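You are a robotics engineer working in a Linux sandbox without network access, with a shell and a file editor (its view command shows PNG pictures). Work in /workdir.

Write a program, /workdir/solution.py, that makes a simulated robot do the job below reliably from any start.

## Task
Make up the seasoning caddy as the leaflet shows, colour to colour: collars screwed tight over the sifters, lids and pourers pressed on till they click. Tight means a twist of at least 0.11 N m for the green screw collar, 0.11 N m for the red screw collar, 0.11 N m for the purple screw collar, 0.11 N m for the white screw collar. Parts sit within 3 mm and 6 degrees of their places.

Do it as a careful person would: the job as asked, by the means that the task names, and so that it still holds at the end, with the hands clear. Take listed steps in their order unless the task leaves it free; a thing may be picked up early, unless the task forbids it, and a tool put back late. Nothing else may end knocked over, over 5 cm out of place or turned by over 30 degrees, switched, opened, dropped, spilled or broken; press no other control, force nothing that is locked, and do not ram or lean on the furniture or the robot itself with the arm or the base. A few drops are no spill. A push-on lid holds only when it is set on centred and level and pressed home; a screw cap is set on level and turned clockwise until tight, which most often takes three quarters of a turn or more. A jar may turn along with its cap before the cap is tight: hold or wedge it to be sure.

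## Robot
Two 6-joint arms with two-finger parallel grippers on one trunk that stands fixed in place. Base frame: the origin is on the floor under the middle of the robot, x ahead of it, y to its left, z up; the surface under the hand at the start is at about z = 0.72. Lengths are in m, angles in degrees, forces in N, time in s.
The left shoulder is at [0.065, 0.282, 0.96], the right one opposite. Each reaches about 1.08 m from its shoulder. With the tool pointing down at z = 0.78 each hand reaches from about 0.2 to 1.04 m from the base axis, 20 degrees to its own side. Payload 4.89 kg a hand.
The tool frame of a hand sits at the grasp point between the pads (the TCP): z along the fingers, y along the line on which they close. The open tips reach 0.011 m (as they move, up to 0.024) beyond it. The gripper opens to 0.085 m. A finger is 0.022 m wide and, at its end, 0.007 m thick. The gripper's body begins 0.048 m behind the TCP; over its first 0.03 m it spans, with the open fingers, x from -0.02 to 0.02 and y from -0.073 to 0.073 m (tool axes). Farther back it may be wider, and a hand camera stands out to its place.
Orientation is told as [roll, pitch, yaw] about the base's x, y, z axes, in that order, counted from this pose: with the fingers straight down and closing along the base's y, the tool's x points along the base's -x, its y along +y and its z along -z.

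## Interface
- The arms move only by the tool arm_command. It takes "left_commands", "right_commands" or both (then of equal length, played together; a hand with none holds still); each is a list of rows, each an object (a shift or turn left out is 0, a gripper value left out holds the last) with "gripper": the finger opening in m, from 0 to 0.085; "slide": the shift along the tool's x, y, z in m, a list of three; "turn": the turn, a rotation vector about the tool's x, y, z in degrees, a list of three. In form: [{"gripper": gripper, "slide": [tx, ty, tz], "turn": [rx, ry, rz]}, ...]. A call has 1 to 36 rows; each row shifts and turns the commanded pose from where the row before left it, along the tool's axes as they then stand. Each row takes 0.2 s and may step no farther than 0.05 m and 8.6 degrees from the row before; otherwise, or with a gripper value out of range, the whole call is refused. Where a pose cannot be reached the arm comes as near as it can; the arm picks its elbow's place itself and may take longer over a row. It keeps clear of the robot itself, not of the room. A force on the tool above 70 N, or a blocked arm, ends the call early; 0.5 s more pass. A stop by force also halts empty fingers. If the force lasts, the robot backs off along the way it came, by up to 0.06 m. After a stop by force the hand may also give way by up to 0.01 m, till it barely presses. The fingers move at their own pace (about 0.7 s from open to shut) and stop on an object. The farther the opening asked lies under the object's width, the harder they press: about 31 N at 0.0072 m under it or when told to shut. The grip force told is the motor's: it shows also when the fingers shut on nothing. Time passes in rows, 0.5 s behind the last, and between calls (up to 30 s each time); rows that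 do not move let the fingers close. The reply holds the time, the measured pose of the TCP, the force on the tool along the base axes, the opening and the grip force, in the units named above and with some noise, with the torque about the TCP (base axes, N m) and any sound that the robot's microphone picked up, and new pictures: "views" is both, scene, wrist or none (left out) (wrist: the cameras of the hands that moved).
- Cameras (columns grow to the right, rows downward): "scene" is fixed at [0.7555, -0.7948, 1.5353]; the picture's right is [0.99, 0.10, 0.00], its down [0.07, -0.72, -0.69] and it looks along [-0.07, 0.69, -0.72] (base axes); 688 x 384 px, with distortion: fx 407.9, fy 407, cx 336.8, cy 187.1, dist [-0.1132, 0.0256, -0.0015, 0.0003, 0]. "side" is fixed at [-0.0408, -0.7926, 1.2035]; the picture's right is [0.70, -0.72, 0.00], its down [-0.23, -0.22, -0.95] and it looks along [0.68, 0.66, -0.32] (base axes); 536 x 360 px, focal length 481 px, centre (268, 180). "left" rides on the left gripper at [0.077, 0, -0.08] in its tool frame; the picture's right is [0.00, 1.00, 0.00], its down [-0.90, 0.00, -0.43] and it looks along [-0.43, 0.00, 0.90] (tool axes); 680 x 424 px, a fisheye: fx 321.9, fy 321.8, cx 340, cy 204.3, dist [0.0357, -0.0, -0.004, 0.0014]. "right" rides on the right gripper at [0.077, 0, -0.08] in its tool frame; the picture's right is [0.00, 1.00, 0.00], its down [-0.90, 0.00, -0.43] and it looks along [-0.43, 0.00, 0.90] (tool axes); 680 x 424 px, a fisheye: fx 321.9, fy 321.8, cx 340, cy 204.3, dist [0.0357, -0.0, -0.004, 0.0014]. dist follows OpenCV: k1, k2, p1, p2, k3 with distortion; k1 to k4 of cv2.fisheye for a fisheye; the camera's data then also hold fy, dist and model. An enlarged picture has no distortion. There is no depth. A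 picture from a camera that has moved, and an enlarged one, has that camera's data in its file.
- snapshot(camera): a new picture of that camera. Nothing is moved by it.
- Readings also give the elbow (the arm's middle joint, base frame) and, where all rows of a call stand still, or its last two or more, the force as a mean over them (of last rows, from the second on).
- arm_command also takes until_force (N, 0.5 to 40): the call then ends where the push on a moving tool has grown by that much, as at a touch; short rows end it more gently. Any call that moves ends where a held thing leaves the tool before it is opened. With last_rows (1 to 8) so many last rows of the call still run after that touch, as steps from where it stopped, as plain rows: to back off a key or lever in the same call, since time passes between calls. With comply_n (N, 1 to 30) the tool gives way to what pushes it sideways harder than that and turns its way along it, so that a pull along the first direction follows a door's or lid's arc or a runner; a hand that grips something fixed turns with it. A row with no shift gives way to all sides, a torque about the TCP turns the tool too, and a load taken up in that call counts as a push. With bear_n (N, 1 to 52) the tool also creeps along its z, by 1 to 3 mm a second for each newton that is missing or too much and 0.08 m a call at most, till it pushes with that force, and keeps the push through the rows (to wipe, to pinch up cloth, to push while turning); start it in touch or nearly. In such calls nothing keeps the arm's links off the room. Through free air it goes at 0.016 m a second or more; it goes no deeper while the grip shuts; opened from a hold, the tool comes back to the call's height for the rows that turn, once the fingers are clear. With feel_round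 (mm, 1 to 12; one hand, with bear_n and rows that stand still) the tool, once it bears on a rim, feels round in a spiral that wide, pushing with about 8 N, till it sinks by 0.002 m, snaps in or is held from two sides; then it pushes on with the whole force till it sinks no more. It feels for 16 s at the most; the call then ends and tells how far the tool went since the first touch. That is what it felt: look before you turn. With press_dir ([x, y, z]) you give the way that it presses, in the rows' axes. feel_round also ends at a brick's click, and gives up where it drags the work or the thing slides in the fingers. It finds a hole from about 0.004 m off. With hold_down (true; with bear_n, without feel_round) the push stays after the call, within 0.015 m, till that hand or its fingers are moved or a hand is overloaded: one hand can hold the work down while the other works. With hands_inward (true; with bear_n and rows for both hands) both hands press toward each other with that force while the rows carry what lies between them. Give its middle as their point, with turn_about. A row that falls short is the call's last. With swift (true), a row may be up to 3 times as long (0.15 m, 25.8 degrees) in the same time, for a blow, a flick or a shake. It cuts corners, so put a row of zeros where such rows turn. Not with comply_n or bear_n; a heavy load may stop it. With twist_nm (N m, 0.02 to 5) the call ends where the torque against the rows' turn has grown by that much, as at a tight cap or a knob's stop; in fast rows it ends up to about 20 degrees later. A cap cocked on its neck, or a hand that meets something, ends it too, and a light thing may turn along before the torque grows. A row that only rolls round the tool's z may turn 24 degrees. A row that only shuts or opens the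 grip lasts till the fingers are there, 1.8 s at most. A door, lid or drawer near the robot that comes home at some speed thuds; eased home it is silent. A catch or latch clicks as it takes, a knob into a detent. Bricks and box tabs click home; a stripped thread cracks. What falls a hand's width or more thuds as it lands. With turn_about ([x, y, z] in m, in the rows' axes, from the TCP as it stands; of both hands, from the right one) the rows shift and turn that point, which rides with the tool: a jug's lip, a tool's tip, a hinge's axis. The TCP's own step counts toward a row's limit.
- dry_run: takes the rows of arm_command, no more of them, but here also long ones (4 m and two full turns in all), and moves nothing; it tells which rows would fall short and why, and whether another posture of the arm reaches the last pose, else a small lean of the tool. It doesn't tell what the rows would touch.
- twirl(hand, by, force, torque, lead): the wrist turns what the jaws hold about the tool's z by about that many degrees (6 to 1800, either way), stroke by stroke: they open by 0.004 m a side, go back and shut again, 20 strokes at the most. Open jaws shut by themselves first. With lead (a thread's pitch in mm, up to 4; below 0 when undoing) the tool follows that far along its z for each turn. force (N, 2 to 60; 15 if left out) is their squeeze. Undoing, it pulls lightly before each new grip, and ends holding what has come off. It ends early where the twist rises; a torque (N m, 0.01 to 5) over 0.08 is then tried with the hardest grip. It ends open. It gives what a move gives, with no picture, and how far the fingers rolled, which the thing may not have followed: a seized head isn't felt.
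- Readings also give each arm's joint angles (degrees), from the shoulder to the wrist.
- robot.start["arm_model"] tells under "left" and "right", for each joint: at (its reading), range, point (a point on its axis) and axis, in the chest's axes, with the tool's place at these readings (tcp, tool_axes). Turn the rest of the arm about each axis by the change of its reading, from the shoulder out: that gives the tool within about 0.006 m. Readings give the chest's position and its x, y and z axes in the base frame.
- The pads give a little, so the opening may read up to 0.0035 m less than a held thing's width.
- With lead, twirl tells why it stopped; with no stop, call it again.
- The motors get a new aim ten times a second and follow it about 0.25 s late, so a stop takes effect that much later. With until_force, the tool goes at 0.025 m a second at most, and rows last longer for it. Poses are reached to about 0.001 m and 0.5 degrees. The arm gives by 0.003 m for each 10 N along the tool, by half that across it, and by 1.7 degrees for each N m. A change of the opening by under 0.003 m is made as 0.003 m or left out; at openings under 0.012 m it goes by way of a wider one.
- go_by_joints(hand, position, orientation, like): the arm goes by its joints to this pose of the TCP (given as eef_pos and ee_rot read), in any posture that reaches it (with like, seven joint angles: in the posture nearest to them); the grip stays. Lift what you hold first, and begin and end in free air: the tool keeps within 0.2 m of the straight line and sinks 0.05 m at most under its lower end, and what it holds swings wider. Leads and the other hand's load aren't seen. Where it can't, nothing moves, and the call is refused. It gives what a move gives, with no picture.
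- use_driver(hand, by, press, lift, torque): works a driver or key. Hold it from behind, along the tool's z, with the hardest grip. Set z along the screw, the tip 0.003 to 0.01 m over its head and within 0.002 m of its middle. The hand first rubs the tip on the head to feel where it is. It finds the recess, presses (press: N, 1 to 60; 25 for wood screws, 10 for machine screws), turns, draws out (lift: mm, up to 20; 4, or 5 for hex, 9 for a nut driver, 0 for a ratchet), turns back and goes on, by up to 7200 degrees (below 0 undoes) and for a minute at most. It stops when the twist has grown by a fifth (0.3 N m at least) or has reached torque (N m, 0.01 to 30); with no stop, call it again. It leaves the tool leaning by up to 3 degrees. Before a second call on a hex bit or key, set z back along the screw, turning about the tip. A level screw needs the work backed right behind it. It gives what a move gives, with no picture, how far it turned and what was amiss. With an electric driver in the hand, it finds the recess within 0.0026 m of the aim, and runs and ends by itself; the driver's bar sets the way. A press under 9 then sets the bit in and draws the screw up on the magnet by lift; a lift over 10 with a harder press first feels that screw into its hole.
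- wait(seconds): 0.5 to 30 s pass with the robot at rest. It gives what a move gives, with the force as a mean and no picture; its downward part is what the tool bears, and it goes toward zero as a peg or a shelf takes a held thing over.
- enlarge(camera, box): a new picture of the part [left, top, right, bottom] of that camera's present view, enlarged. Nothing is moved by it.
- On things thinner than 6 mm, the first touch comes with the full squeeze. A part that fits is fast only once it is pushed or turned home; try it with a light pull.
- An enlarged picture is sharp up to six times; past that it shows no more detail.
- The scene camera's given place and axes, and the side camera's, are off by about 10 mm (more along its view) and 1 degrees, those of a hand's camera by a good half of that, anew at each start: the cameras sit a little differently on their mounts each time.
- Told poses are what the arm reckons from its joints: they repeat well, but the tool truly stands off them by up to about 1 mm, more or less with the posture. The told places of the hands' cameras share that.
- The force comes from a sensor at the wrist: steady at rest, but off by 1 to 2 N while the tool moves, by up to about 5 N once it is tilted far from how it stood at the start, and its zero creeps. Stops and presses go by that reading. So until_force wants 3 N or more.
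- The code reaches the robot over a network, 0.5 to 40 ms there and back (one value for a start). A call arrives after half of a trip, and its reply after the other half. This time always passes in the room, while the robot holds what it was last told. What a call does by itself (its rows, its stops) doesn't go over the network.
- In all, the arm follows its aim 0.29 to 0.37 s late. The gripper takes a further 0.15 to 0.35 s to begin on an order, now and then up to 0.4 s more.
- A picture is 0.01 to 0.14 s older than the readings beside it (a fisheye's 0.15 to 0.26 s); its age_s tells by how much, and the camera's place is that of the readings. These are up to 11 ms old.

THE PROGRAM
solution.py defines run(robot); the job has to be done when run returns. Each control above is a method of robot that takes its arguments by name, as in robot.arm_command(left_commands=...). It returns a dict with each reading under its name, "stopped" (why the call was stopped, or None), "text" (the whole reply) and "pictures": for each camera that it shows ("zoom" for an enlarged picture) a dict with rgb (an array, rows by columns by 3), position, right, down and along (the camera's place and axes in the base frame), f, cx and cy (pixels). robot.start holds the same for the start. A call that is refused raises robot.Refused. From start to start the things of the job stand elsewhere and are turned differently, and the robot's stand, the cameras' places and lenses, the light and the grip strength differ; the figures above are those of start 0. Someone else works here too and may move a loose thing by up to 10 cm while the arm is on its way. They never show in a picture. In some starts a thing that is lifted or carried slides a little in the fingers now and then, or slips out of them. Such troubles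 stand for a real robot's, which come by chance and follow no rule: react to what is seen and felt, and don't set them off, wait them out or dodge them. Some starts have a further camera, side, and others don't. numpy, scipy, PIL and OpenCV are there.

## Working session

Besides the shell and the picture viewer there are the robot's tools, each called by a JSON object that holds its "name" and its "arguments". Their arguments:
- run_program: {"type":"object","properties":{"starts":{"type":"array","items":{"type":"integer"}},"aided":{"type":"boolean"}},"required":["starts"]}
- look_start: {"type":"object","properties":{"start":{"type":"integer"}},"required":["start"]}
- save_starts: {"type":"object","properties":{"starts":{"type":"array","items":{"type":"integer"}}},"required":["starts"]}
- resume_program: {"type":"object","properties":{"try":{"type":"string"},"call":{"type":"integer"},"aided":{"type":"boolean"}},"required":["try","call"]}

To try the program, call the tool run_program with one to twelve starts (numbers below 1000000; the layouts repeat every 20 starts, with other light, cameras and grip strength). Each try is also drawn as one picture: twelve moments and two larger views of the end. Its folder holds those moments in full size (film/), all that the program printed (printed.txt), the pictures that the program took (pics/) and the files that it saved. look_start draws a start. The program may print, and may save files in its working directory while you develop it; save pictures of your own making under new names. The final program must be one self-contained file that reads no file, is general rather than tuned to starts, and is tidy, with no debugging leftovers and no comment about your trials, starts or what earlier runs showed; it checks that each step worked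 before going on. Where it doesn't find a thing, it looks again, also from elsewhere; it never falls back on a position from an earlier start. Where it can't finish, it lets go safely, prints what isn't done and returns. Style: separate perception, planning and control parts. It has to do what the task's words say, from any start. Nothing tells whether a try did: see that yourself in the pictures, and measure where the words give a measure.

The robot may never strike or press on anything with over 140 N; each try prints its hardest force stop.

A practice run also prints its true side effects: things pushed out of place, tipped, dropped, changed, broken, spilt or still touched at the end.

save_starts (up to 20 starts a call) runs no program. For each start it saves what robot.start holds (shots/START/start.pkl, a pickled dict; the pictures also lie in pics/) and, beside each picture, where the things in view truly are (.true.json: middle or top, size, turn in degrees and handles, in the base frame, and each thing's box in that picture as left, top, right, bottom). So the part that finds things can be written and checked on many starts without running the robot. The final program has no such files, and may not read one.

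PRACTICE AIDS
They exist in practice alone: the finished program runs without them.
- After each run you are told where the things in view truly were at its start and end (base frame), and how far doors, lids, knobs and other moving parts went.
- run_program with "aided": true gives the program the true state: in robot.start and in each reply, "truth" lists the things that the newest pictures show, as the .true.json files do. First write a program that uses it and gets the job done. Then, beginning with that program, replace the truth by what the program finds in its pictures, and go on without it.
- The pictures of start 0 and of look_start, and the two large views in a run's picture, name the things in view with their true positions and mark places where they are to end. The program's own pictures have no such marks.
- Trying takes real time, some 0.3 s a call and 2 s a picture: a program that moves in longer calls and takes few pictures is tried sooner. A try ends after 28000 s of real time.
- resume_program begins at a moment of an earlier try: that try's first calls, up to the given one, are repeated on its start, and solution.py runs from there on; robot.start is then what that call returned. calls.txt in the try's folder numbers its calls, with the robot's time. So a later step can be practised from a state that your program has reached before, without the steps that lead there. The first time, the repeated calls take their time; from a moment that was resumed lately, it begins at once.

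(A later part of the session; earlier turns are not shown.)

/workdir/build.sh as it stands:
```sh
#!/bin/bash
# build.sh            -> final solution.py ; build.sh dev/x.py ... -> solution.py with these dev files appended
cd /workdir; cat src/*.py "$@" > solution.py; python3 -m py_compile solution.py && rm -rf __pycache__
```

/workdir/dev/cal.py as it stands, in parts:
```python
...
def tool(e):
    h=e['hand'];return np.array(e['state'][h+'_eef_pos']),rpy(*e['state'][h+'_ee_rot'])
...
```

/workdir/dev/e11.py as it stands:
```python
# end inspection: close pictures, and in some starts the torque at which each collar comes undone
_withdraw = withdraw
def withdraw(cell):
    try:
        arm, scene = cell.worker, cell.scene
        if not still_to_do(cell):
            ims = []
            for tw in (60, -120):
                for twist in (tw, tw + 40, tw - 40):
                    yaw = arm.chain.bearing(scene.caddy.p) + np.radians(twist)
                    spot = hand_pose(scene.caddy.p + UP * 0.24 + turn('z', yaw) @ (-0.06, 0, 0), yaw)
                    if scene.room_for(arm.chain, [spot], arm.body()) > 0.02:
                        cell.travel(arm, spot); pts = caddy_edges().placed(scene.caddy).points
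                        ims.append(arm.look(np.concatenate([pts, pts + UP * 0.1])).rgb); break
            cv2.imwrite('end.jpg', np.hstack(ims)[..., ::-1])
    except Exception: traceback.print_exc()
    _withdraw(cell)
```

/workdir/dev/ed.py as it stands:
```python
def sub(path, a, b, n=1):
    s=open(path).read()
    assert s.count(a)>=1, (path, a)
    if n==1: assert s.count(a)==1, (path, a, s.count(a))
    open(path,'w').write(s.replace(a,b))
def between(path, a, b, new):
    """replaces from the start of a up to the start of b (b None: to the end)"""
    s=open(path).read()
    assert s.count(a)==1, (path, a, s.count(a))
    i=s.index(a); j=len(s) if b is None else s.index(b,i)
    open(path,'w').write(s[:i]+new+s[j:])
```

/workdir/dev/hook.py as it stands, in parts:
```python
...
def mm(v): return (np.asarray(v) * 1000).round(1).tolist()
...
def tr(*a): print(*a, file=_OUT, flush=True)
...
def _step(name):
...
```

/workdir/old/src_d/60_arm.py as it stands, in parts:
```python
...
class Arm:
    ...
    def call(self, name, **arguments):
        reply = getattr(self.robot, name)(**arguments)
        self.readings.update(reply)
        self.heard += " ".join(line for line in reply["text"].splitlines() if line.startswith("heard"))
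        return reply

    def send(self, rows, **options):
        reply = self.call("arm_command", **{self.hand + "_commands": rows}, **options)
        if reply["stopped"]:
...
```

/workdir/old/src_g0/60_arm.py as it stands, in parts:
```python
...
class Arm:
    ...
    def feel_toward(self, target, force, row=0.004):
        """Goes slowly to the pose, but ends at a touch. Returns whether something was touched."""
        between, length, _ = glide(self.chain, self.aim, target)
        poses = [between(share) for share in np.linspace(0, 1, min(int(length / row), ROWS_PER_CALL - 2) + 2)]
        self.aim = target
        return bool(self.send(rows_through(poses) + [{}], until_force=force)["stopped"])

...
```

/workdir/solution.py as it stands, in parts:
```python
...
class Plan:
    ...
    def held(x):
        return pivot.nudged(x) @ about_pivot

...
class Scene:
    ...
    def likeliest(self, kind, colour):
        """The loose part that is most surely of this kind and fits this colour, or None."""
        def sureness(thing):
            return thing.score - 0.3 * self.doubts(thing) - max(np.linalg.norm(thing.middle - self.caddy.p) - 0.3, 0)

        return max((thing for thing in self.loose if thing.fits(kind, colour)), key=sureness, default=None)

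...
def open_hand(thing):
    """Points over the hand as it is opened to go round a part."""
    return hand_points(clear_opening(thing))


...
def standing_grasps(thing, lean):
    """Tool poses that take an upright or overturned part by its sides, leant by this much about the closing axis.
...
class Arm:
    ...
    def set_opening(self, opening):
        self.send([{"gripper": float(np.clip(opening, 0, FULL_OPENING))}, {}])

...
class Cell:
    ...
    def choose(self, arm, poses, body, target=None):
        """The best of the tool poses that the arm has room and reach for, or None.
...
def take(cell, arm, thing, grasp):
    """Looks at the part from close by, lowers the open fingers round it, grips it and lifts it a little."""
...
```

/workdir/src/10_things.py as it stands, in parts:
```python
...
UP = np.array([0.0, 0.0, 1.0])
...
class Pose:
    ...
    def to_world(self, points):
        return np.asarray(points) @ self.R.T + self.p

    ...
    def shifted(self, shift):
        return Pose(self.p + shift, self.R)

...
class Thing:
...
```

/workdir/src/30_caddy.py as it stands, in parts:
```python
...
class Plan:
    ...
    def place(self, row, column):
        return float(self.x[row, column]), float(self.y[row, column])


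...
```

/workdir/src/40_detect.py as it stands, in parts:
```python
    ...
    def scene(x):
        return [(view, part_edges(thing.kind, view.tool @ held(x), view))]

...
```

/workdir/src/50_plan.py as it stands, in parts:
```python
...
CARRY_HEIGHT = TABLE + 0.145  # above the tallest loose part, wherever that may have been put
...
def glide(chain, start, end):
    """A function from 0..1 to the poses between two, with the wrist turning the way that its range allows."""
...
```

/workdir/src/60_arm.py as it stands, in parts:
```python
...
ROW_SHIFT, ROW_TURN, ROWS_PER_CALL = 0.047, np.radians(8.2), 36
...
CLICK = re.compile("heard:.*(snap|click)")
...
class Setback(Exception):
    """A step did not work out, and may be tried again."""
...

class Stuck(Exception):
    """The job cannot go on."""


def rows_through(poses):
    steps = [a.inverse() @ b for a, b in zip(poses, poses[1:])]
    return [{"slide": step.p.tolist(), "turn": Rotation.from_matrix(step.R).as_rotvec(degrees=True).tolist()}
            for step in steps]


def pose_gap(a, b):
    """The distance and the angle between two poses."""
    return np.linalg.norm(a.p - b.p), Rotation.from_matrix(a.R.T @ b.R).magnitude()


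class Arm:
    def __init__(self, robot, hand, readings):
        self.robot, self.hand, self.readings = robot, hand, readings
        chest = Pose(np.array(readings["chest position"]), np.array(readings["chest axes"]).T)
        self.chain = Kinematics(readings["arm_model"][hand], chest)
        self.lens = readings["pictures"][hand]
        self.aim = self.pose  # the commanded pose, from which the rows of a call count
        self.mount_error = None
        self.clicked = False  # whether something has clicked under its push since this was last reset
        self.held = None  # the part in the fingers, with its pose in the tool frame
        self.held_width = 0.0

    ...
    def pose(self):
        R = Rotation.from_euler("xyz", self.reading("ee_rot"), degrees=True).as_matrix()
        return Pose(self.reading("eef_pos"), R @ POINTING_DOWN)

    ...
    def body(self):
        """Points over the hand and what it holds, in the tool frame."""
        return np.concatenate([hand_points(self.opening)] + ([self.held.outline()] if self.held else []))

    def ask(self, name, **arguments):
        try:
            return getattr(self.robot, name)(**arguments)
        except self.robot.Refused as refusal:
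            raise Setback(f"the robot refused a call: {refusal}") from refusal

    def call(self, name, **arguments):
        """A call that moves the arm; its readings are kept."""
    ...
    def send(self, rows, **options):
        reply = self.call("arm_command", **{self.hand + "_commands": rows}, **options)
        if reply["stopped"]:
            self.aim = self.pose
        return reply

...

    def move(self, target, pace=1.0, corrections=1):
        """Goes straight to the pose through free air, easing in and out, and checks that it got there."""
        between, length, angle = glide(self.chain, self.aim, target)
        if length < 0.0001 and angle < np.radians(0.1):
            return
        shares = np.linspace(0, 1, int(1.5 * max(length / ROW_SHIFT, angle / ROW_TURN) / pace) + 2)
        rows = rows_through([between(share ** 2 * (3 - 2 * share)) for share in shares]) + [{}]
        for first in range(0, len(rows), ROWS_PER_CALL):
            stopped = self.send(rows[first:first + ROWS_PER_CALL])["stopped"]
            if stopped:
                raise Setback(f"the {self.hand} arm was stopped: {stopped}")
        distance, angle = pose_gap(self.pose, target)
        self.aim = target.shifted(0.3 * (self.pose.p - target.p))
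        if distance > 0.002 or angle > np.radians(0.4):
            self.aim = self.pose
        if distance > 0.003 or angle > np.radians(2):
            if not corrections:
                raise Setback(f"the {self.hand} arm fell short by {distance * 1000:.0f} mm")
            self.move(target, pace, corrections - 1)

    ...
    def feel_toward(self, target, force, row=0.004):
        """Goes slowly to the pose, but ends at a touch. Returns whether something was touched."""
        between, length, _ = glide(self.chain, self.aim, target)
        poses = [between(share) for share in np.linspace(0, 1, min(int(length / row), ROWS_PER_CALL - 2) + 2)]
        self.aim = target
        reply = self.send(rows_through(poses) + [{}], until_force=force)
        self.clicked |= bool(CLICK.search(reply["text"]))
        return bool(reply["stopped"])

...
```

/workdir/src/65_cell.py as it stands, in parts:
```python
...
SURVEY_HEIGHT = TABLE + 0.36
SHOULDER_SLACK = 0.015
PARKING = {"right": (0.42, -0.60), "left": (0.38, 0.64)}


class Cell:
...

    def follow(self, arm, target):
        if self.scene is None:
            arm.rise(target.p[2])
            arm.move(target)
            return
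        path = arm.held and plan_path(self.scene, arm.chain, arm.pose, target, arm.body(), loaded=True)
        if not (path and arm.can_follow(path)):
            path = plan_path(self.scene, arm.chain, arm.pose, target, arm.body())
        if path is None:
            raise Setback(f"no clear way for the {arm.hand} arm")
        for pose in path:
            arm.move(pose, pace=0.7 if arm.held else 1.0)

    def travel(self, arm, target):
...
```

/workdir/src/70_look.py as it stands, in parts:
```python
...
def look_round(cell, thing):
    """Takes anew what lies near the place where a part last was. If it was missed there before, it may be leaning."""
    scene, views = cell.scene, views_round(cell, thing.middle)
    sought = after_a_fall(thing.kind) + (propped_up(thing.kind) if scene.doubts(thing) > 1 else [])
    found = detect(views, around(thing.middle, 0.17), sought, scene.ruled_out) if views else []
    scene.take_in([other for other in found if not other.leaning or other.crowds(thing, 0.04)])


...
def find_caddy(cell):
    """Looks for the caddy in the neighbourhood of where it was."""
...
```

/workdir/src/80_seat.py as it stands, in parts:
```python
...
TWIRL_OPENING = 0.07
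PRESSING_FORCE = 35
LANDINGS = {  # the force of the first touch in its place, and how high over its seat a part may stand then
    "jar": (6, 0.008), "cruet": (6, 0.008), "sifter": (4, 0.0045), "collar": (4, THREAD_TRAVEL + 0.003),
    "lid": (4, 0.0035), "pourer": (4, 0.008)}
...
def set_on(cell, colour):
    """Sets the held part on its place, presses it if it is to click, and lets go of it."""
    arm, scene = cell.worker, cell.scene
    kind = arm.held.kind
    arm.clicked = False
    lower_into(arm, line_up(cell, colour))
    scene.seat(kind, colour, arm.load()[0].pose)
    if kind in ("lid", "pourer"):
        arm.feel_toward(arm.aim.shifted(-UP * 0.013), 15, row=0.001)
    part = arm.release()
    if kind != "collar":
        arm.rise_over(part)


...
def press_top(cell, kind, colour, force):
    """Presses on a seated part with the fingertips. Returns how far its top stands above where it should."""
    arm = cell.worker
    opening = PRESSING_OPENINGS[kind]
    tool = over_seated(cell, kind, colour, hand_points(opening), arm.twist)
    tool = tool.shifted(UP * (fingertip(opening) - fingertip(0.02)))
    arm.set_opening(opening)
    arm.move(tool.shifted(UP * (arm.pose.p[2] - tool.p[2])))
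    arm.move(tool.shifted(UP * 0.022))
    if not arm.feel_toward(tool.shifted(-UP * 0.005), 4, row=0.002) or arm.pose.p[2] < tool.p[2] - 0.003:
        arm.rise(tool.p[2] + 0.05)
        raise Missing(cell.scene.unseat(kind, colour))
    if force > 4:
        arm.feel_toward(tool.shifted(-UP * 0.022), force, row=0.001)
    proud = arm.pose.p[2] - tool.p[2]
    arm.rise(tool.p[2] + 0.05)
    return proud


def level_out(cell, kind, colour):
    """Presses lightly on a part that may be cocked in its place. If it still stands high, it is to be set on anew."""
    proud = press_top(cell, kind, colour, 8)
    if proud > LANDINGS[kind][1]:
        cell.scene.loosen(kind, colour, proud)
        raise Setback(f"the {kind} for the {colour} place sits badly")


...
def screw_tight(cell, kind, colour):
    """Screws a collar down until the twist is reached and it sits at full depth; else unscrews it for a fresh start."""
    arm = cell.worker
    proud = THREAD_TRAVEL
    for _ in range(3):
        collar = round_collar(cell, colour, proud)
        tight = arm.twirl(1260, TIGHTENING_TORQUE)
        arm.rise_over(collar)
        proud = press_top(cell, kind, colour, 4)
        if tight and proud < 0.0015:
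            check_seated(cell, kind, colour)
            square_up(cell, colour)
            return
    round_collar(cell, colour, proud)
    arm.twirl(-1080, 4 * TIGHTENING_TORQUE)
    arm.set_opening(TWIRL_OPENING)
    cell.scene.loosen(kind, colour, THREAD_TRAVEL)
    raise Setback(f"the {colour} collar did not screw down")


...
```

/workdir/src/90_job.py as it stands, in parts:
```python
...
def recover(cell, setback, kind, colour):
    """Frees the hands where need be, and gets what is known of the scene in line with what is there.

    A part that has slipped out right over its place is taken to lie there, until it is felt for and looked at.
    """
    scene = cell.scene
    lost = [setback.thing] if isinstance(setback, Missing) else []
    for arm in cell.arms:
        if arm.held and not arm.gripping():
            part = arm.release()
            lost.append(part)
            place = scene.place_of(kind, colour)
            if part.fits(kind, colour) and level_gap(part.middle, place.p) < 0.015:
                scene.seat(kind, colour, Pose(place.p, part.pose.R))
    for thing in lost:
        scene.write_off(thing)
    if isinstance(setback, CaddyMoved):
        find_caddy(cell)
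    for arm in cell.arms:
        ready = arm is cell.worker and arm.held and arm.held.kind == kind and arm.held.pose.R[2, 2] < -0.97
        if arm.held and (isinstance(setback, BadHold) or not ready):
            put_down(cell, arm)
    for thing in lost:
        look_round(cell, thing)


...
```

```bash
cd /workdir; for s in 13 16; do echo == $s; awk '/work_on collar/{f=1} /work_on lid/{f=0} f' runs/034_start$s/trace.txt | grep -v "^  loose" | cut -c1-260 | tail -n +9 | head -16; done
```

```text
== 13
# 300.5 take right purple collar ([467.9, 84.2, 744.7], 55, 'lean', 0)
 pic 51 table purple collar [468.2, 84.4, 720.0] d [0.4, 0.2] 0.0 q 0.91
 pic 52 table purple collar [468.0, 84.4, 720.0] d [-0.2, -0.0] 0.0 q 0.86
 pic 53 hand purple collar [0.5, -0.0, 24.4] d [0.1, -0.0, 0.0] [0.0, 0.0, 0.0] q 0.88 w 0.0456
 pic 54 caddy [665.3, -150.4] d [-0.4, 0.2] -0.0 q 0.96
 pic 55 hand purple collar [0.5, 0.0, 24.4] d [0.0, 0.0, 0.0] [0.0, 0.0, 0.0] q 0.86 w 0.0456
 pic 56 top sifter [706.8, -68.0, 808.0] d [-0.1, -0.0] 0.0 q 0.93
 pic 57 hand purple collar [0.5, 0.0, 24.4] d [-0.0, -0.0, 0.0] [0.0, 0.0, 0.0] q 0.86 w 0.0456
    336.1 arm_command {'until_force': 4} [707.2, -67.5, 836.8] F [-0.3, 0.7, 0.6] T [-0.09, -0.04, 0.02] w 0.0456 ['stopped in row 8 (right hand): UF']
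    405.3 twirl {'hand': 'right', 'by': 1260, 'force': 20, 'torque': 0.25, 'lead': 3.0} [707.2, -69.4, 832.5] F [0.0, -0.4, 0.3] T [0.05, 0.03, 0.02] w 0.068 ['fingers rolled: 755.0', 'strokes: 7', 'stopped: the twist at the wrist rose to the torque asked for'
# 406.9 press_top collar purple 4
    414.3 arm_command {'until_force': 4} [706.7, -67.3, 851.5] F [-0.5, -0.6, 1.2] T [0.04, -0.04, 0.02] w 0.0292 ['stopped in row 14 (right hand): UF']
  proud -0.3
 pic 58 top purple collar [706.6, -69.9, 806.0] d [-0.2, -2.3] 0.0 q 0.85
# 415.7 square_up purple
 pic 59 top purple jar [705.2, -68.3, 730.0] d [-0.8, -0.2] -6.4 q 0.43
== 16
 pic 53 hand purple collar [0.4, 0.0, 24.7] d [-0.0, 0.0, 0.0] [0.0, 0.0, 0.0] q 0.84 w 0.0456
    275.0 arm_command {'until_force': 4} [556.0, -67.9, 836.9] F [-0.1, 0.0, 1.1] T [0.03, -0.02, 0.02] w 0.0456 ['stopped in row 8 (right hand): UF']
    346.5 twirl {'hand': 'right', 'by': 1260, 'force': 20, 'torque': 0.25, 'lead': 3.0} [556.8, -67.7, 830.4] F [-0.5, -0.2, 0.4] T [0.05, -0.07, 0.02] w 0.0677 ['fingers rolled: 778.0', 'strokes: 7', 'stopped: the twist at the wrist rose to the torque asked f
# 348.1 press_top collar purple 4
    355.9 arm_command {'until_force': 4} [556.1, -68.1, 851.6] F [-0.5, -0.3, 1.4] T [0.04, -0.04, 0.03] w 0.0284 ['stopped in row 15 (right hand): UF']
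  proud -0.2
 pic 54 top purple collar [556.8, -67.6, 806.0] d [1.1, 0.5] 0.0 q 0.84
# 357.3 square_up purple
 pic 55 top purple jar [556.8, -67.6, 730.0] d [1.0, 0.3] -5.0 q 0.78
 pic 56 top purple jar [557.2, -67.6, 730.0] d [1.4, 0.3] 0.1 q 0.84
```

```bash
cd /workdir; for s in 13 11; do echo == $s; grep -n "caddy\|twirl\|square_up\|top purple jar\|work_on" runs/034_start$s/trace.txt | cut -c1-150 | awk '/work_on collar/{f=1} f' | head -14; done; echo; echo "largest caddy jumps in full runs:"; grep -h " caddy \[" runs/02[578]*/trace.txt runs/03[012]*/trace.txt | awk '{a=$(NF-2); if (a<0) a=-a; if (a>1.0) print}' | cut -c1-100 | head -20; grep -l "caddy is not" runs/02[578]*/printed.txt runs/03[012]*/printed.txt; echo == 15; awk '/take left purple collar/{f=1} f' runs/034_start15/trace.txt | grep -v "^  loose" | cut -c1-200 | head -20; grep leaflet runs/034_start15/trace.txt; ls runs/034_start15 runs/034_start9
```

```text
== 13
40:# 252.4 work_on collar purple
52: pic 54 caddy [665.3, -150.4] d [-0.4, 0.2] -0.0 q 0.96
57:    405.3 twirl {'hand': 'right', 'by': 1260, 'force': 20, 'torque': 0.25, 'lead': 3.0} [707.2, -69.4, 832.5] F [0.0, -0.4, 0.3] T [0.05, 0.03, 0.0
62:# 415.7 square_up purple
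63: pic 59 top purple jar [705.2, -68.3, 730.0] d [-0.8, -0.2] -6.4 q 0.43
64: pic 60 top purple jar [705.3, -67.1, 730.0] d [-0.7, 0.9] -11.1 q 0.52
65: pic 61 top purple jar [708.8, -68.5, 730.0] d [2.8, -0.4] -2.7 q 0.52
66:# 462.0 work_on lid purple
71: pic 65 caddy [664.9, -151.5] d [-0.4, -1.1] 0.3 q 0.21
72:# 481.6 recover the caddy is not where it was lid purple
73:# 481.6 find_caddy
74: pic 68 caddy [645.7, -138.9] d [0.4, -0.5] -0.1 q 0.92
75:# 494.7 work_on lid purple
76: pic 69 caddy [645.8, -138.5] d [0.1, 0.4] 0.0 q 0.99
== 11
53:# 283.4 work_on collar purple
58: pic 54 caddy [518.6, -104.1] d [-0.3, 0.2] -0.0 q 0.92
63:    384.2 twirl {'hand': 'right', 'by': 1260, 'force': 20, 'torque': 0.25, 'lead': 3.0} [562.6, -23.8, 831.2] F [0.3, -0.4, 0.2] T [0.05, 0.05, 0.0
67:    416.4 twirl {'hand': 'right', 'by': 1260, 'force': 20, 'torque': 0.25, 'lead': 3.0} [562.4, -23.7, 831.5] F [1.2, 0.5, -0.3] T [-0.08, 0.18, 0.
72:# 426.9 square_up purple
73: pic 59 top purple jar [560.2, -23.2, 730.0] d [-3.1, 0.5] -1.4 q 0.46
74:# 426.9 work_on lid purple
80:# 448.8 work_on lid purple
85: pic 67 caddy [518.8, -103.5] d [0.2, 0.7] 0.1 q 0.15
86:# 469.7 recover the caddy is not where it was lid purple
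87:# 469.7 find_caddy
88: pic 70 caddy [492.8, -83.2] d [0.2, 0.9] -0.5 q 0.94
89:# 482.9 work_on lid purple
90: pic 71 caddy [493.0, -83.2] d [0.2, 0.0] 0.0 q 0.93

largest caddy jumps in full runs:
 pic 101 caddy [615.0, -199.5] d [0.0, 0.9] -1.1 q 0.97
 pic 135 caddy [678.9, -125.2] d [0.1, 0.5] -1.3 q 0.96
 pic 159 caddy [679.4, -125.5] d [0.7, -0.3] -1.1 q 0.91
 pic 135 caddy [518.3, -105.0] d [-0.0, -0.3] -1.3 q 0.88
== 15
# 255.8 take left purple collar ([949.4, 27.3, 746.3], 135, 'lean', 30)
 pic 47 table purple collar [952.7, 23.6, 720.0] d [-0.0, -0.3] 0.0 q 0.83
 pic 48 table purple collar [952.7, 23.3, 720.0] d [0.0, -0.3] 0.0 q 0.83
 pic 49 hand purple collar [-8.4, 0.2, 25.6] d [0.2, 0.2, 0.0] [-0.0, 0.0, 0.0] q 0.86 w 0.0467
# 278.2 put_down left 0.0
    285.4 arm_command {} [885.5, 11.2, 891.9] F [-1.3, -0.8, -0.4] T [0.12, -0.17, 0.13] w 0.0384 ['heard: thud', 'stopped in row 9 (left hand): the held thing left the tool']
# 285.4 recover the left arm was stopped: stopped in row 9 (left hand): the held thing left the tool; the commanded pose is now the measured one collar purple
# 286.7 look_round purple collar
# 304.4 work_on collar purple
# 304.4 survey_again (0.03, 0.08) collar
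# 415.3 survey_again (-0.04, -0.07) collar
# 546.7 withdraw
leaflet [827.0, -251.1, 720.0] -0.0 q 0.72
runs/034_start15:
calls.txt
film
film.png
pics
printed.txt
rec_42.jpg
rec_50.jpg
s_survey.pkl
solution.py
trace.txt
views.pkl

runs/034_start9:
calls.txt
film
film.png
pics
printed.txt
rec_105.jpg
rec_109.jpg
rec_42.jpg
rec_67.jpg
rec_71.jpg
rec_78.jpg
s_survey.pkl
solution.py
trace.txt
views.pkl
```

View /workdir/runs/034_start15/film.png

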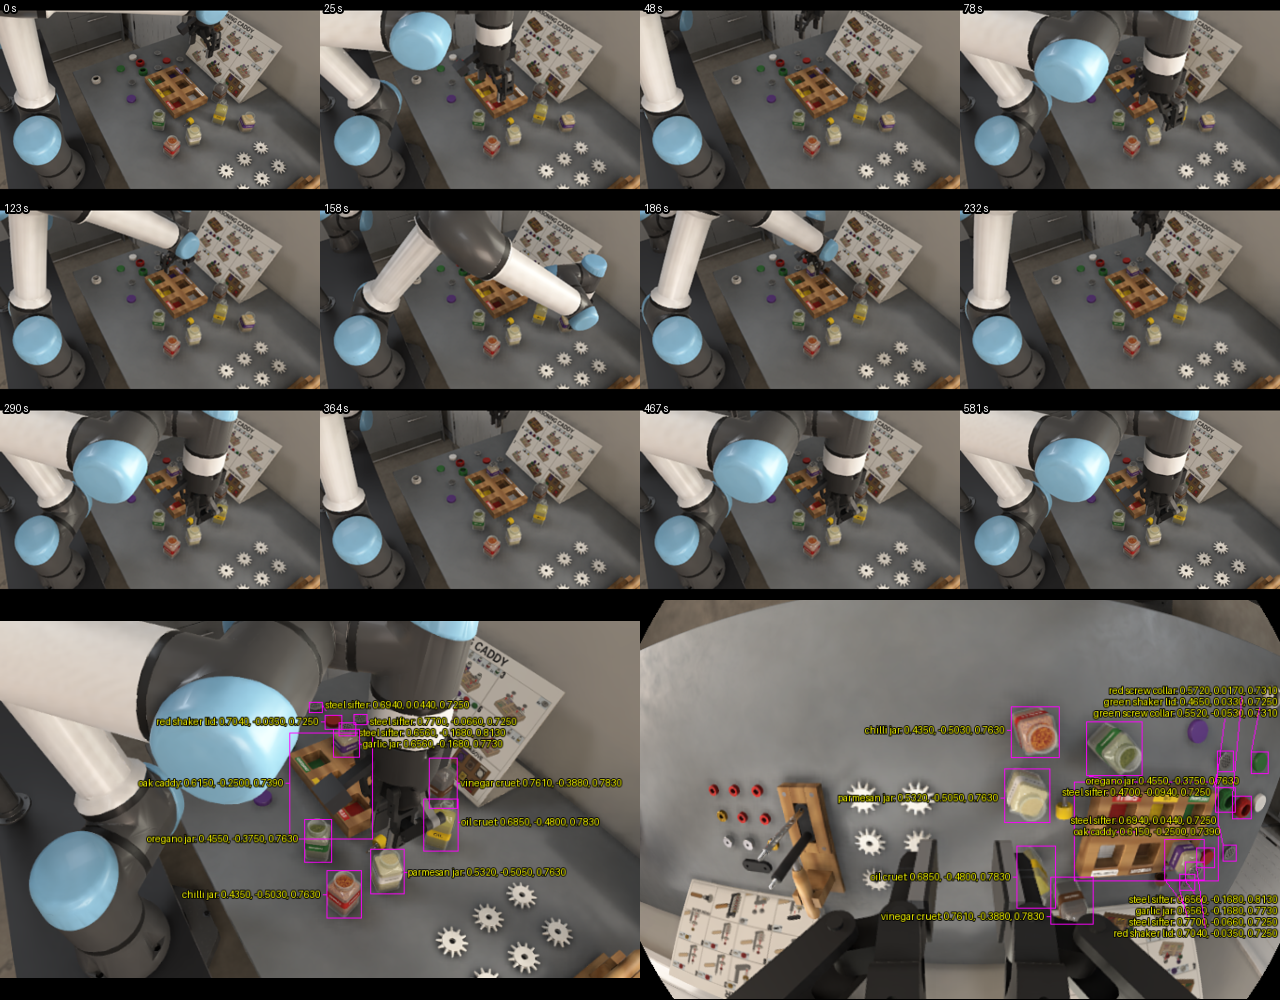

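```bash
cd /workdir; awk '/^DROP pourer/{f=1} f' runs/034_start9/trace.txt | cut -c1-330 | head -24; python3 -c "
import cv2,numpy as np
a=[cv2.imread(f'runs/034_start9/rec_{n}.jpg') for n in (105,109)]
cv2.imwrite('v/a.png',np.hstack(a))"
```

```text
DROP pourer brown [-2.0, -2.8, 20.0]
    697.2 arm_command {} [565.4, -57.3, 907.9] F [-0.3, 0.7, -0.2] T [-0.08, -0.05, 0.01] w 0.0325 ['heard: thud']
# 699.6 recover DROP pourer brown 0.02 pourer brown
# 701.1 look_round brown pourer
  loose 14 ['yellow pourer(l) 0.673 -0.141 1.07', 'red collar 0.522 0.141 1.36', 'red lid 0.639 0.152 1.48', 'green jar 0.316 -0.047 1.21', 'white lid 0.705 0.324 1.24', 'yellow cruet 0.556 -0.366 1.26', 'white jar 0.538 -0.248 1.28', 'red jar 0.334 -0.370 1.30', 'green collar 0.436 0.222 1.33', 'white collar 0.304 0.030 1.36', 
# 714.5 work_on pourer brown
# 714.5 hover_over pourer brown 0.0
 pic 108 caddy [526.0, -55.9] d [0.0, -0.0] -0.0 q 0.98
# 719.8 level_out pourer brown
# 719.8 press_top pourer brown 8
# 729.0 recover the brown pourer is not where it was pourer brown
# 729.0 look_round brown pourer
  loose 14 ['yellow pourer(l) 0.673 -0.141 1.09', 'red collar 0.522 0.141 1.36', 'red lid 0.639 0.152 1.48', 'green jar 0.316 -0.047 1.21', 'white lid 0.705 0.324 1.24', 'yellow cruet 0.556 -0.366 1.26', 'white jar 0.538 -0.248 1.28', 'red jar 0.334 -0.370 1.30', 'green collar 0.436 0.222 1.33', 'white collar 0.304 0.030 1.36', 
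# 739.9 work_on pourer brown
# 739.9 survey_again (0.03, 0.08) pourer
  loose 14 ['yellow pourer(l) 0.673 -0.141 0.90', 'green jar 0.316 -0.047 1.25', 'white jar 0.538 -0.248 1.26', 'white lid 0.706 0.323 1.27', 'green collar 0.437 0.222 1.28', 'yellow cruet 0.556 -0.367 1.28', 'red collar 0.521 0.141 1.33', 'red jar 0.334 -0.370 1.35', 'white collar 0.304 0.030 1.38', 'red lid 0.638 0.152 1.39', 
# 851.0 survey_again (-0.04, -0.07) pourer
  loose 14 ['yellow pourer(l) 0.673 -0.141 1.01', 'green jar 0.316 -0.047 1.19', 'yellow cruet 0.555 -0.367 1.20', 'red collar 0.521 0.141 1.25', 'white lid 0.706 0.323 1.28', 'white jar 0.538 -0.248 1.28', 'white collar 0.304 0.030 1.32', 'green collar 0.437 0.222 1.33', 'red jar 0.334 -0.370 1.38', 'red lid 0.638 0.152 1.45', 
# 975.7 withdraw
```

View /workdir/v/a.png

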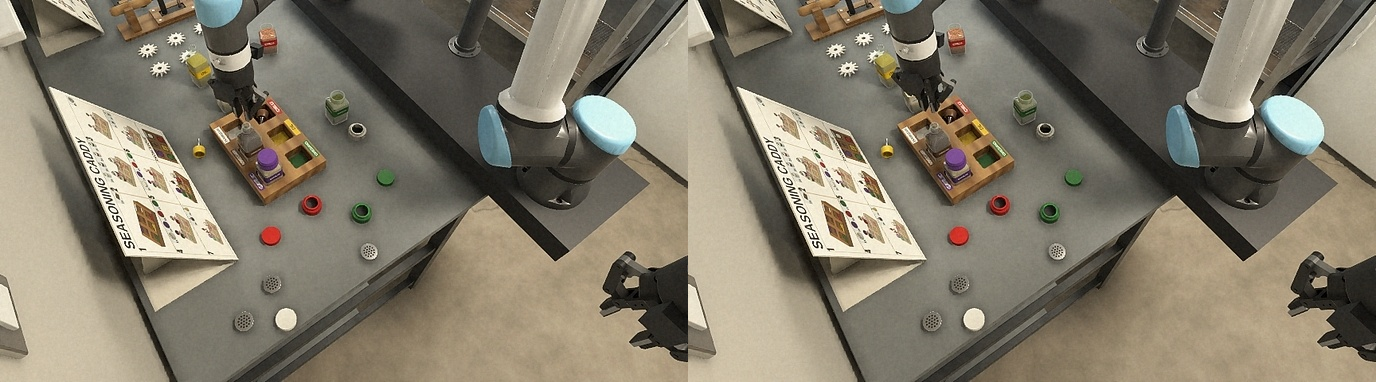

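```bash
cd /workdir; export PYTHONPATH=$PYTHONPATH:dev; cat > /tmp/p.py <<'EOF'
from ed import *
A='src/60_arm.py'; S='src/80_seat.py'; C='src/65_cell.py'; J='src/90_job.py'
sub(A,'''# whether something has clicked under its push since this was last reset''','''# whether a click has been heard since this was last reset''')
sub(A,'''        reply = self.send(rows_through(poses) + [{}], until_force=force)
        self.clicked |= bool(CLICK.search(reply["text"]))
        return bool(reply["stopped"])''','''        return bool(self.send(rows_through(poses) + [{}], until_force=force)["stopped"])''')
sub(A,'''        try:
            return getattr(self.robot, name)(**arguments)
        except self.robot.Refused as refusal:
            raise Setback(f"the robot refused a call: {refusal}") from refusal
''','''        try:
            reply = getattr(self.robot, name)(**arguments)
        except self.robot.Refused as refusal:
            raise Setback(f"the robot refused a call: {refusal}") from refusal
        self.clicked |= bool(CLICK.search(reply["text"]))
        return reply
''')
sub(A,'''class Stuck(Exception):''','''class Blocked(Setback):
    """Something that was not known of is in the hand's way at this point."""

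    def __init__(self, reason, point):
        super().__init__(reason)
        self.point = point


class Stuck(Exception):''')
between(A,'''    def move(self, target''','''        distance, angle = pose_gap(self.pose, target)''','''    def move(self, target, pace=1.0, corrections=1, **guard):
        """Goes straight to the pose through free air, easing in and out, and checks that it got there."""
        between, length, angle = glide(self.chain, self.aim, target)
        if length < 0.0001 and angle < np.radians(0.1):
            return
        shares = np.linspace(0, 1, int(1.5 * max(length / ROW_SHIFT, angle / ROW_TURN) / pace) + 2)
        rows = rows_through([between(share ** 2 * (3 - 2 * share)) for share in shares]) + [{}]
        for first in range(0, len(rows), ROWS_PER_CALL):
            stopped = self.send(rows[first:first + ROWS_PER_CALL], **guard)["stopped"]
            if stopped:
                raise Blocked(f"the {self.hand} arm was stopped: {stopped}", self.pose.p)
''')
sub(A,'''            self.move(target, pace, corrections - 1)''','''            self.move(target, pace, corrections - 1, **guard)''')
sub(C,'''        for pose in path:
            arm.move(pose, pace=0.7 if arm.held else 1.0)''','''        for pose in path:
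            sinking = pose.p[2] < arm.pose.p[2] - 0.01 and pose.to_world(arm.body())[:, 2].min() < CARRY_HEIGHT - 0.01
            arm.move(pose, pace=0.7 if arm.held else 1.0, **({"until_force": WARY_FORCE} if sinking else {}))''')
sub(C,'''    def follow(self, arm, target):
''','''    def follow(self, arm, target):
        """Goes to the pose by a clear way. Down among the parts, it goes slowly enough to stop at a touch."""
''')
sub(C,'''SHOULDER_SLACK = 0.015\n''','''SHOULDER_SLACK = 0.015\nWARY_FORCE = 8\n''')
sub(S,'''PRESSING_FORCE = 35\n''','''TOUCHING_FORCE, LEVELLING_FORCE, PRESSING_FORCE = 4, 8, 35\nPUSH_ON = ("lid", "pourer")\n''')
sub(S,'''    if kind in ("lid", "pourer"):''','''    if kind in PUSH_ON:''')
sub(S,'''    """Presses on a seated part with the fingertips. Returns how far its top stands above where it should."""''',
'''    """Presses on a seated part with the fingertips, but only lightly if it stands too high to be in its place.

    Returns how far its top stands above where it should.
    """''')
sub(S,'''    if not arm.feel_toward(tool.shifted(-UP * 0.005), 4, row=0.002) or arm.pose.p[2] < tool.p[2] - 0.003:
''','''    touched = arm.feel_toward(tool.shifted(-UP * 0.005), TOUCHING_FORCE, row=0.002)
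    if not touched or arm.pose.p[2] < tool.p[2] - 0.003:
''')
sub(S,'''    if force > 4:
        arm.feel_toward(tool.shifted(-UP * 0.022), force, row=0.001)''','''    if force > TOUCHING_FORCE:
        landed = arm.pose.p[2] - tool.p[2] < LANDINGS[kind][1]
        arm.feel_toward(tool.shifted(-UP * 0.022), force if landed else LEVELLING_FORCE, row=0.001)''')
sub(S,'''    """Presses lightly on a part that may be cocked in its place. If it still stands high, it is to be set on anew."""
    proud = press_top(cell, kind, colour, 8)''','''    """Presses on a part that may be cocked in its place. If it still stands high, it is to be set on anew."""
    proud = press_top(cell, kind, colour, PRESSING_FORCE if kind in PUSH_ON else LEVELLING_FORCE)''')
sub(S,'''press_top(cell, kind, colour, 4)''','''press_top(cell, kind, colour, TOUCHING_FORCE)''')
sub(J,'''        find_caddy(cell)
''','''        find_caddy(cell)
    if isinstance(setback, Blocked) and not lost:
        scene.unhandy += [setback.point] * 3
        look_round(cell, Thing(kind, colour, Pose(setback.point)))
''')
EOF
python3 /tmp/p.py; awk 'length>120' src/*.py; sed -n '/^class Thing/,/^def /p' src/10_things.py | head -90; grep -n "def after_a_fall" -A8 src/*.py; grep -n "def around" -A4 src/*.py;  grep -n "def level_gap" -A4 src/*.py
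```

```text
class Thing:
    kind: str
    colour: str
    pose: Pose
    score: float = 0.0

    @property
    def shape(self):
        return SHAPES[self.kind]

    @property
    def attitude(self):
        rise = self.pose.R[2, 2]
        return LYING if abs(rise) < 0.35 else UPRIGHT if rise > 0 else OVERTURNED

    @property
    def slant(self):
        """The sine of the angle between its axis and the vertical."""
        return np.hypot(*self.pose.R[:2, 2])

    @property
    def leaning(self):
        return 0.05 < self.slant < 0.998

    @property
    def heading(self):
        """The way in which the top of a lying or leaning part points."""
        return np.arctan2(self.pose.R[1, 2], self.pose.R[0, 2])

    @property
    def length(self):
        """From its foot to its top, not counting a spout."""
        return POURER_CAP if self.kind == "pourer" else self.shape.height

    @property
    def middle(self):
        return self.pose.to_world(UP * self.length / 2)

    def outline(self):
        """Points all round the part, in rings from its foot to its top."""
        angles = np.radians(np.arange(22.5 / 2, 360, 22.5))
        circle = np.stack([np.cos(angles), np.sin(angles), 0 * angles], 1)
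        marks = (-1, -0.5, 0, 0.5, 1)
        square = np.array([(x, y, 0) for x in marks for y in marks if 1 in (abs(x), abs(y))])
        return self.pose.to_world(np.concatenate([(square if is_square else circle) * half + UP * height
                                                  for is_square, height, half in self.shape.hull]))

    def at(self, pose):
        return Thing(self.kind, self.colour, pose, self.score)

    def turned_round(self):
        """This part with its band in the same place and its top toward the other side."""
        return self.at(self.pose @ Pose(UP * sum(self.shape.band), turn("x", np.pi)))

    def resting(self, spot, R):
        """This part as it would rest on the table with its middle over the spot, turned to R."""
        turned = self.at(Pose(np.zeros(3), R))
        reach = self.length / 2 * abs(R[2, 2]) + self.shape.radius * turned.slant
        return self.at(Pose(np.append(spot, TABLE + reach) - turned.middle, R))

    def settled(self):
        """The rotation nearest to its own in which the part can rest."""
        axis = self.pose.R[:, 2]
        level = (UP, turn("z", self.heading)[:, 0], -UP)[self.attitude]
        return Rotation.from_quat([*np.cross(axis, level), 1 + axis @ level]).as_matrix() @ self.pose.R

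    def turned_about_middle(self, R):
        """This part with its middle in the same place, turned to R."""
        return self.at(Pose(self.middle - R[:, 2] * self.length / 2, R))

    def fits(self, kind, colour):
        """Whether it is the part for such a place; the sifters are all alike."""
        return self.kind == kind and self.colour in (colour, "grey")

    def crowds(self, other, distance):
        """Whether two parts are too near for both to be there; one that leans needs less than that distance."""
        return level_gap(self.middle, other.middle) < distance * (0.55 if self.leaning or other.leaning else 1)

    def __str__(self):
        return self.kind if self.kind == "sifter" else f"{self.colour} {self.kind}"


def on_table(kind, attitude, spot, yaw, score):
src/40_detect.py:8:def after_a_fall(fallen):
src/40_detect.py-9-    """The kinds and attitudes to look for where a part of this kind may have fallen; one bottle can fell another."""
src/40_detect.py-10-    return AS_LAID_OUT + [(kind, attitude) for kind, shape in SHAPES.items() for attitude in shape.attitudes[1:]
src/40_detect.py-11-                          if kind == fallen or (shape.square and SHAPES[fallen].square)]
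src/40_detect.py-12-
src/40_detect.py-13-
src/40_detect.py-14-def propped_up(kind):
src/40_detect.py-15-    """The attitudes, in quarter turns from upright, in which a flat part may lean against something."""
src/40_detect.py-16-    return [(kind, degrees / 90) for degrees in (20, 38, 55, 125, 142, 160) if kind in PAINTED_RINGS]
src/30_caddy.py:45:def around(point, reach):
src/30_caddy.py-46-    return point[0] - reach, point[1] - reach, point[0] + reach, point[1] + reach
src/30_caddy.py-47-
src/30_caddy.py-48-
src/30_caddy.py-49-def tint(rgb):
src/10_things.py:112:def level_gap(a, b):
src/10_things.py-113-    """The distance between two points as seen from above."""
src/10_things.py-114-    return np.hypot(a[0] - b[0], a[1] - b[1])
src/10_things.py-115-
src/10_things.py-116-
```

```bash
cd /workdir; export PYTHONPATH=$PYTHONPATH:dev; cat > dev/e17.py <<'EOF'
# two shakers and one cruet; lids and the pourer are let fall over their places; one descent onto an unknown jar
PLACES = [('jar', 'purple'), ('jar', 'red'), ('jar', 'green'), ('sifter', 'purple'), ('collar', 'purple'), ('lid', 'purple'), ('cruet', 'brown'), ('pourer', 'brown')]
import random
_RNG = {}
_DROPPED = set()
_line_up = line_up
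def line_up(cell, colour):
    end = _line_up(cell, colour)
    arm = cell.worker; kind = arm.held.kind
    rng = _RNG.setdefault(0, random.Random(int(cell.scene.caddy.p[0] * 1e6)))
    if (kind, colour) not in _DROPPED and kind in ('lid', 'pourer'):
        _DROPPED.add((kind, colour))
        up = 0.002; off = np.array([rng.gauss(0, 0.0008), rng.gauss(0, 0.0008), up])
        arm.move(arm.aim.shifted(off)); tr('DROP', kind, colour, mm(off))
        arm.set_opening(arm.held_width + 0.004); arm.robot.wait(seconds=0.5); arm.set_opening(arm.held_width - 0.009)
        raise Setback(f'DROP {kind} {colour} {up}')
    return end
_step('level_out')
_pick_up = pick_up
def pick_up(cell, kind, colour):
    if kind == 'sifter' and 'fake' not in _DROPPED:
        _DROPPED.add('fake')
        jar = cell.scene.likeliest('cruet', 'yellow'); cell.scene.loose.remove(jar)
        fake = Thing('sifter', 'grey', Pose(jar.pose.p + (0.012, 0.008, 0)), 1.0); cell.scene.loose.append(fake)
        grasp = cell.choose(cell.worker, standing_grasps(fake, 0), open_hand(fake), fake.middle)
        tr('FAKE', grasp and mm(grasp.p))
        if grasp: take(cell, cell.worker, fake, grasp)
        cell.scene.loose.remove(fake); cell.scene.loose.append(jar)
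    _pick_up(cell, kind, colour)
EOF
./build.sh dev/hook.py dev/e11.py dev/e17.py; python3 - <<'EOF'
import ast,builtins
src=open('/workdir/solution.py').read(); t=ast.parse(src)
names={n.id for n in ast.walk(t) if isinstance(n,ast.Name) and isinstance(n.ctx,ast.Load)}
defd={n.id for n in ast.walk(t) if isinstance(n,ast.Name) and not isinstance(n.ctx,ast.Load)}|{n.name for n in ast.walk(t) if isinstance(n,(ast.FunctionDef,ast.ClassDef,ast.ExceptHandler))}|{n.arg for n in ast.walk(t) if isinstance(n,ast.arg)}|{(a.asname or a.name) for n in ast.walk(t) if isinstance(n,(ast.Import,ast.ImportFrom)) for a in n.names}|set(dir(builtins))
print('undefined',names-defd)
EOF
```

```text
undefined set()
```

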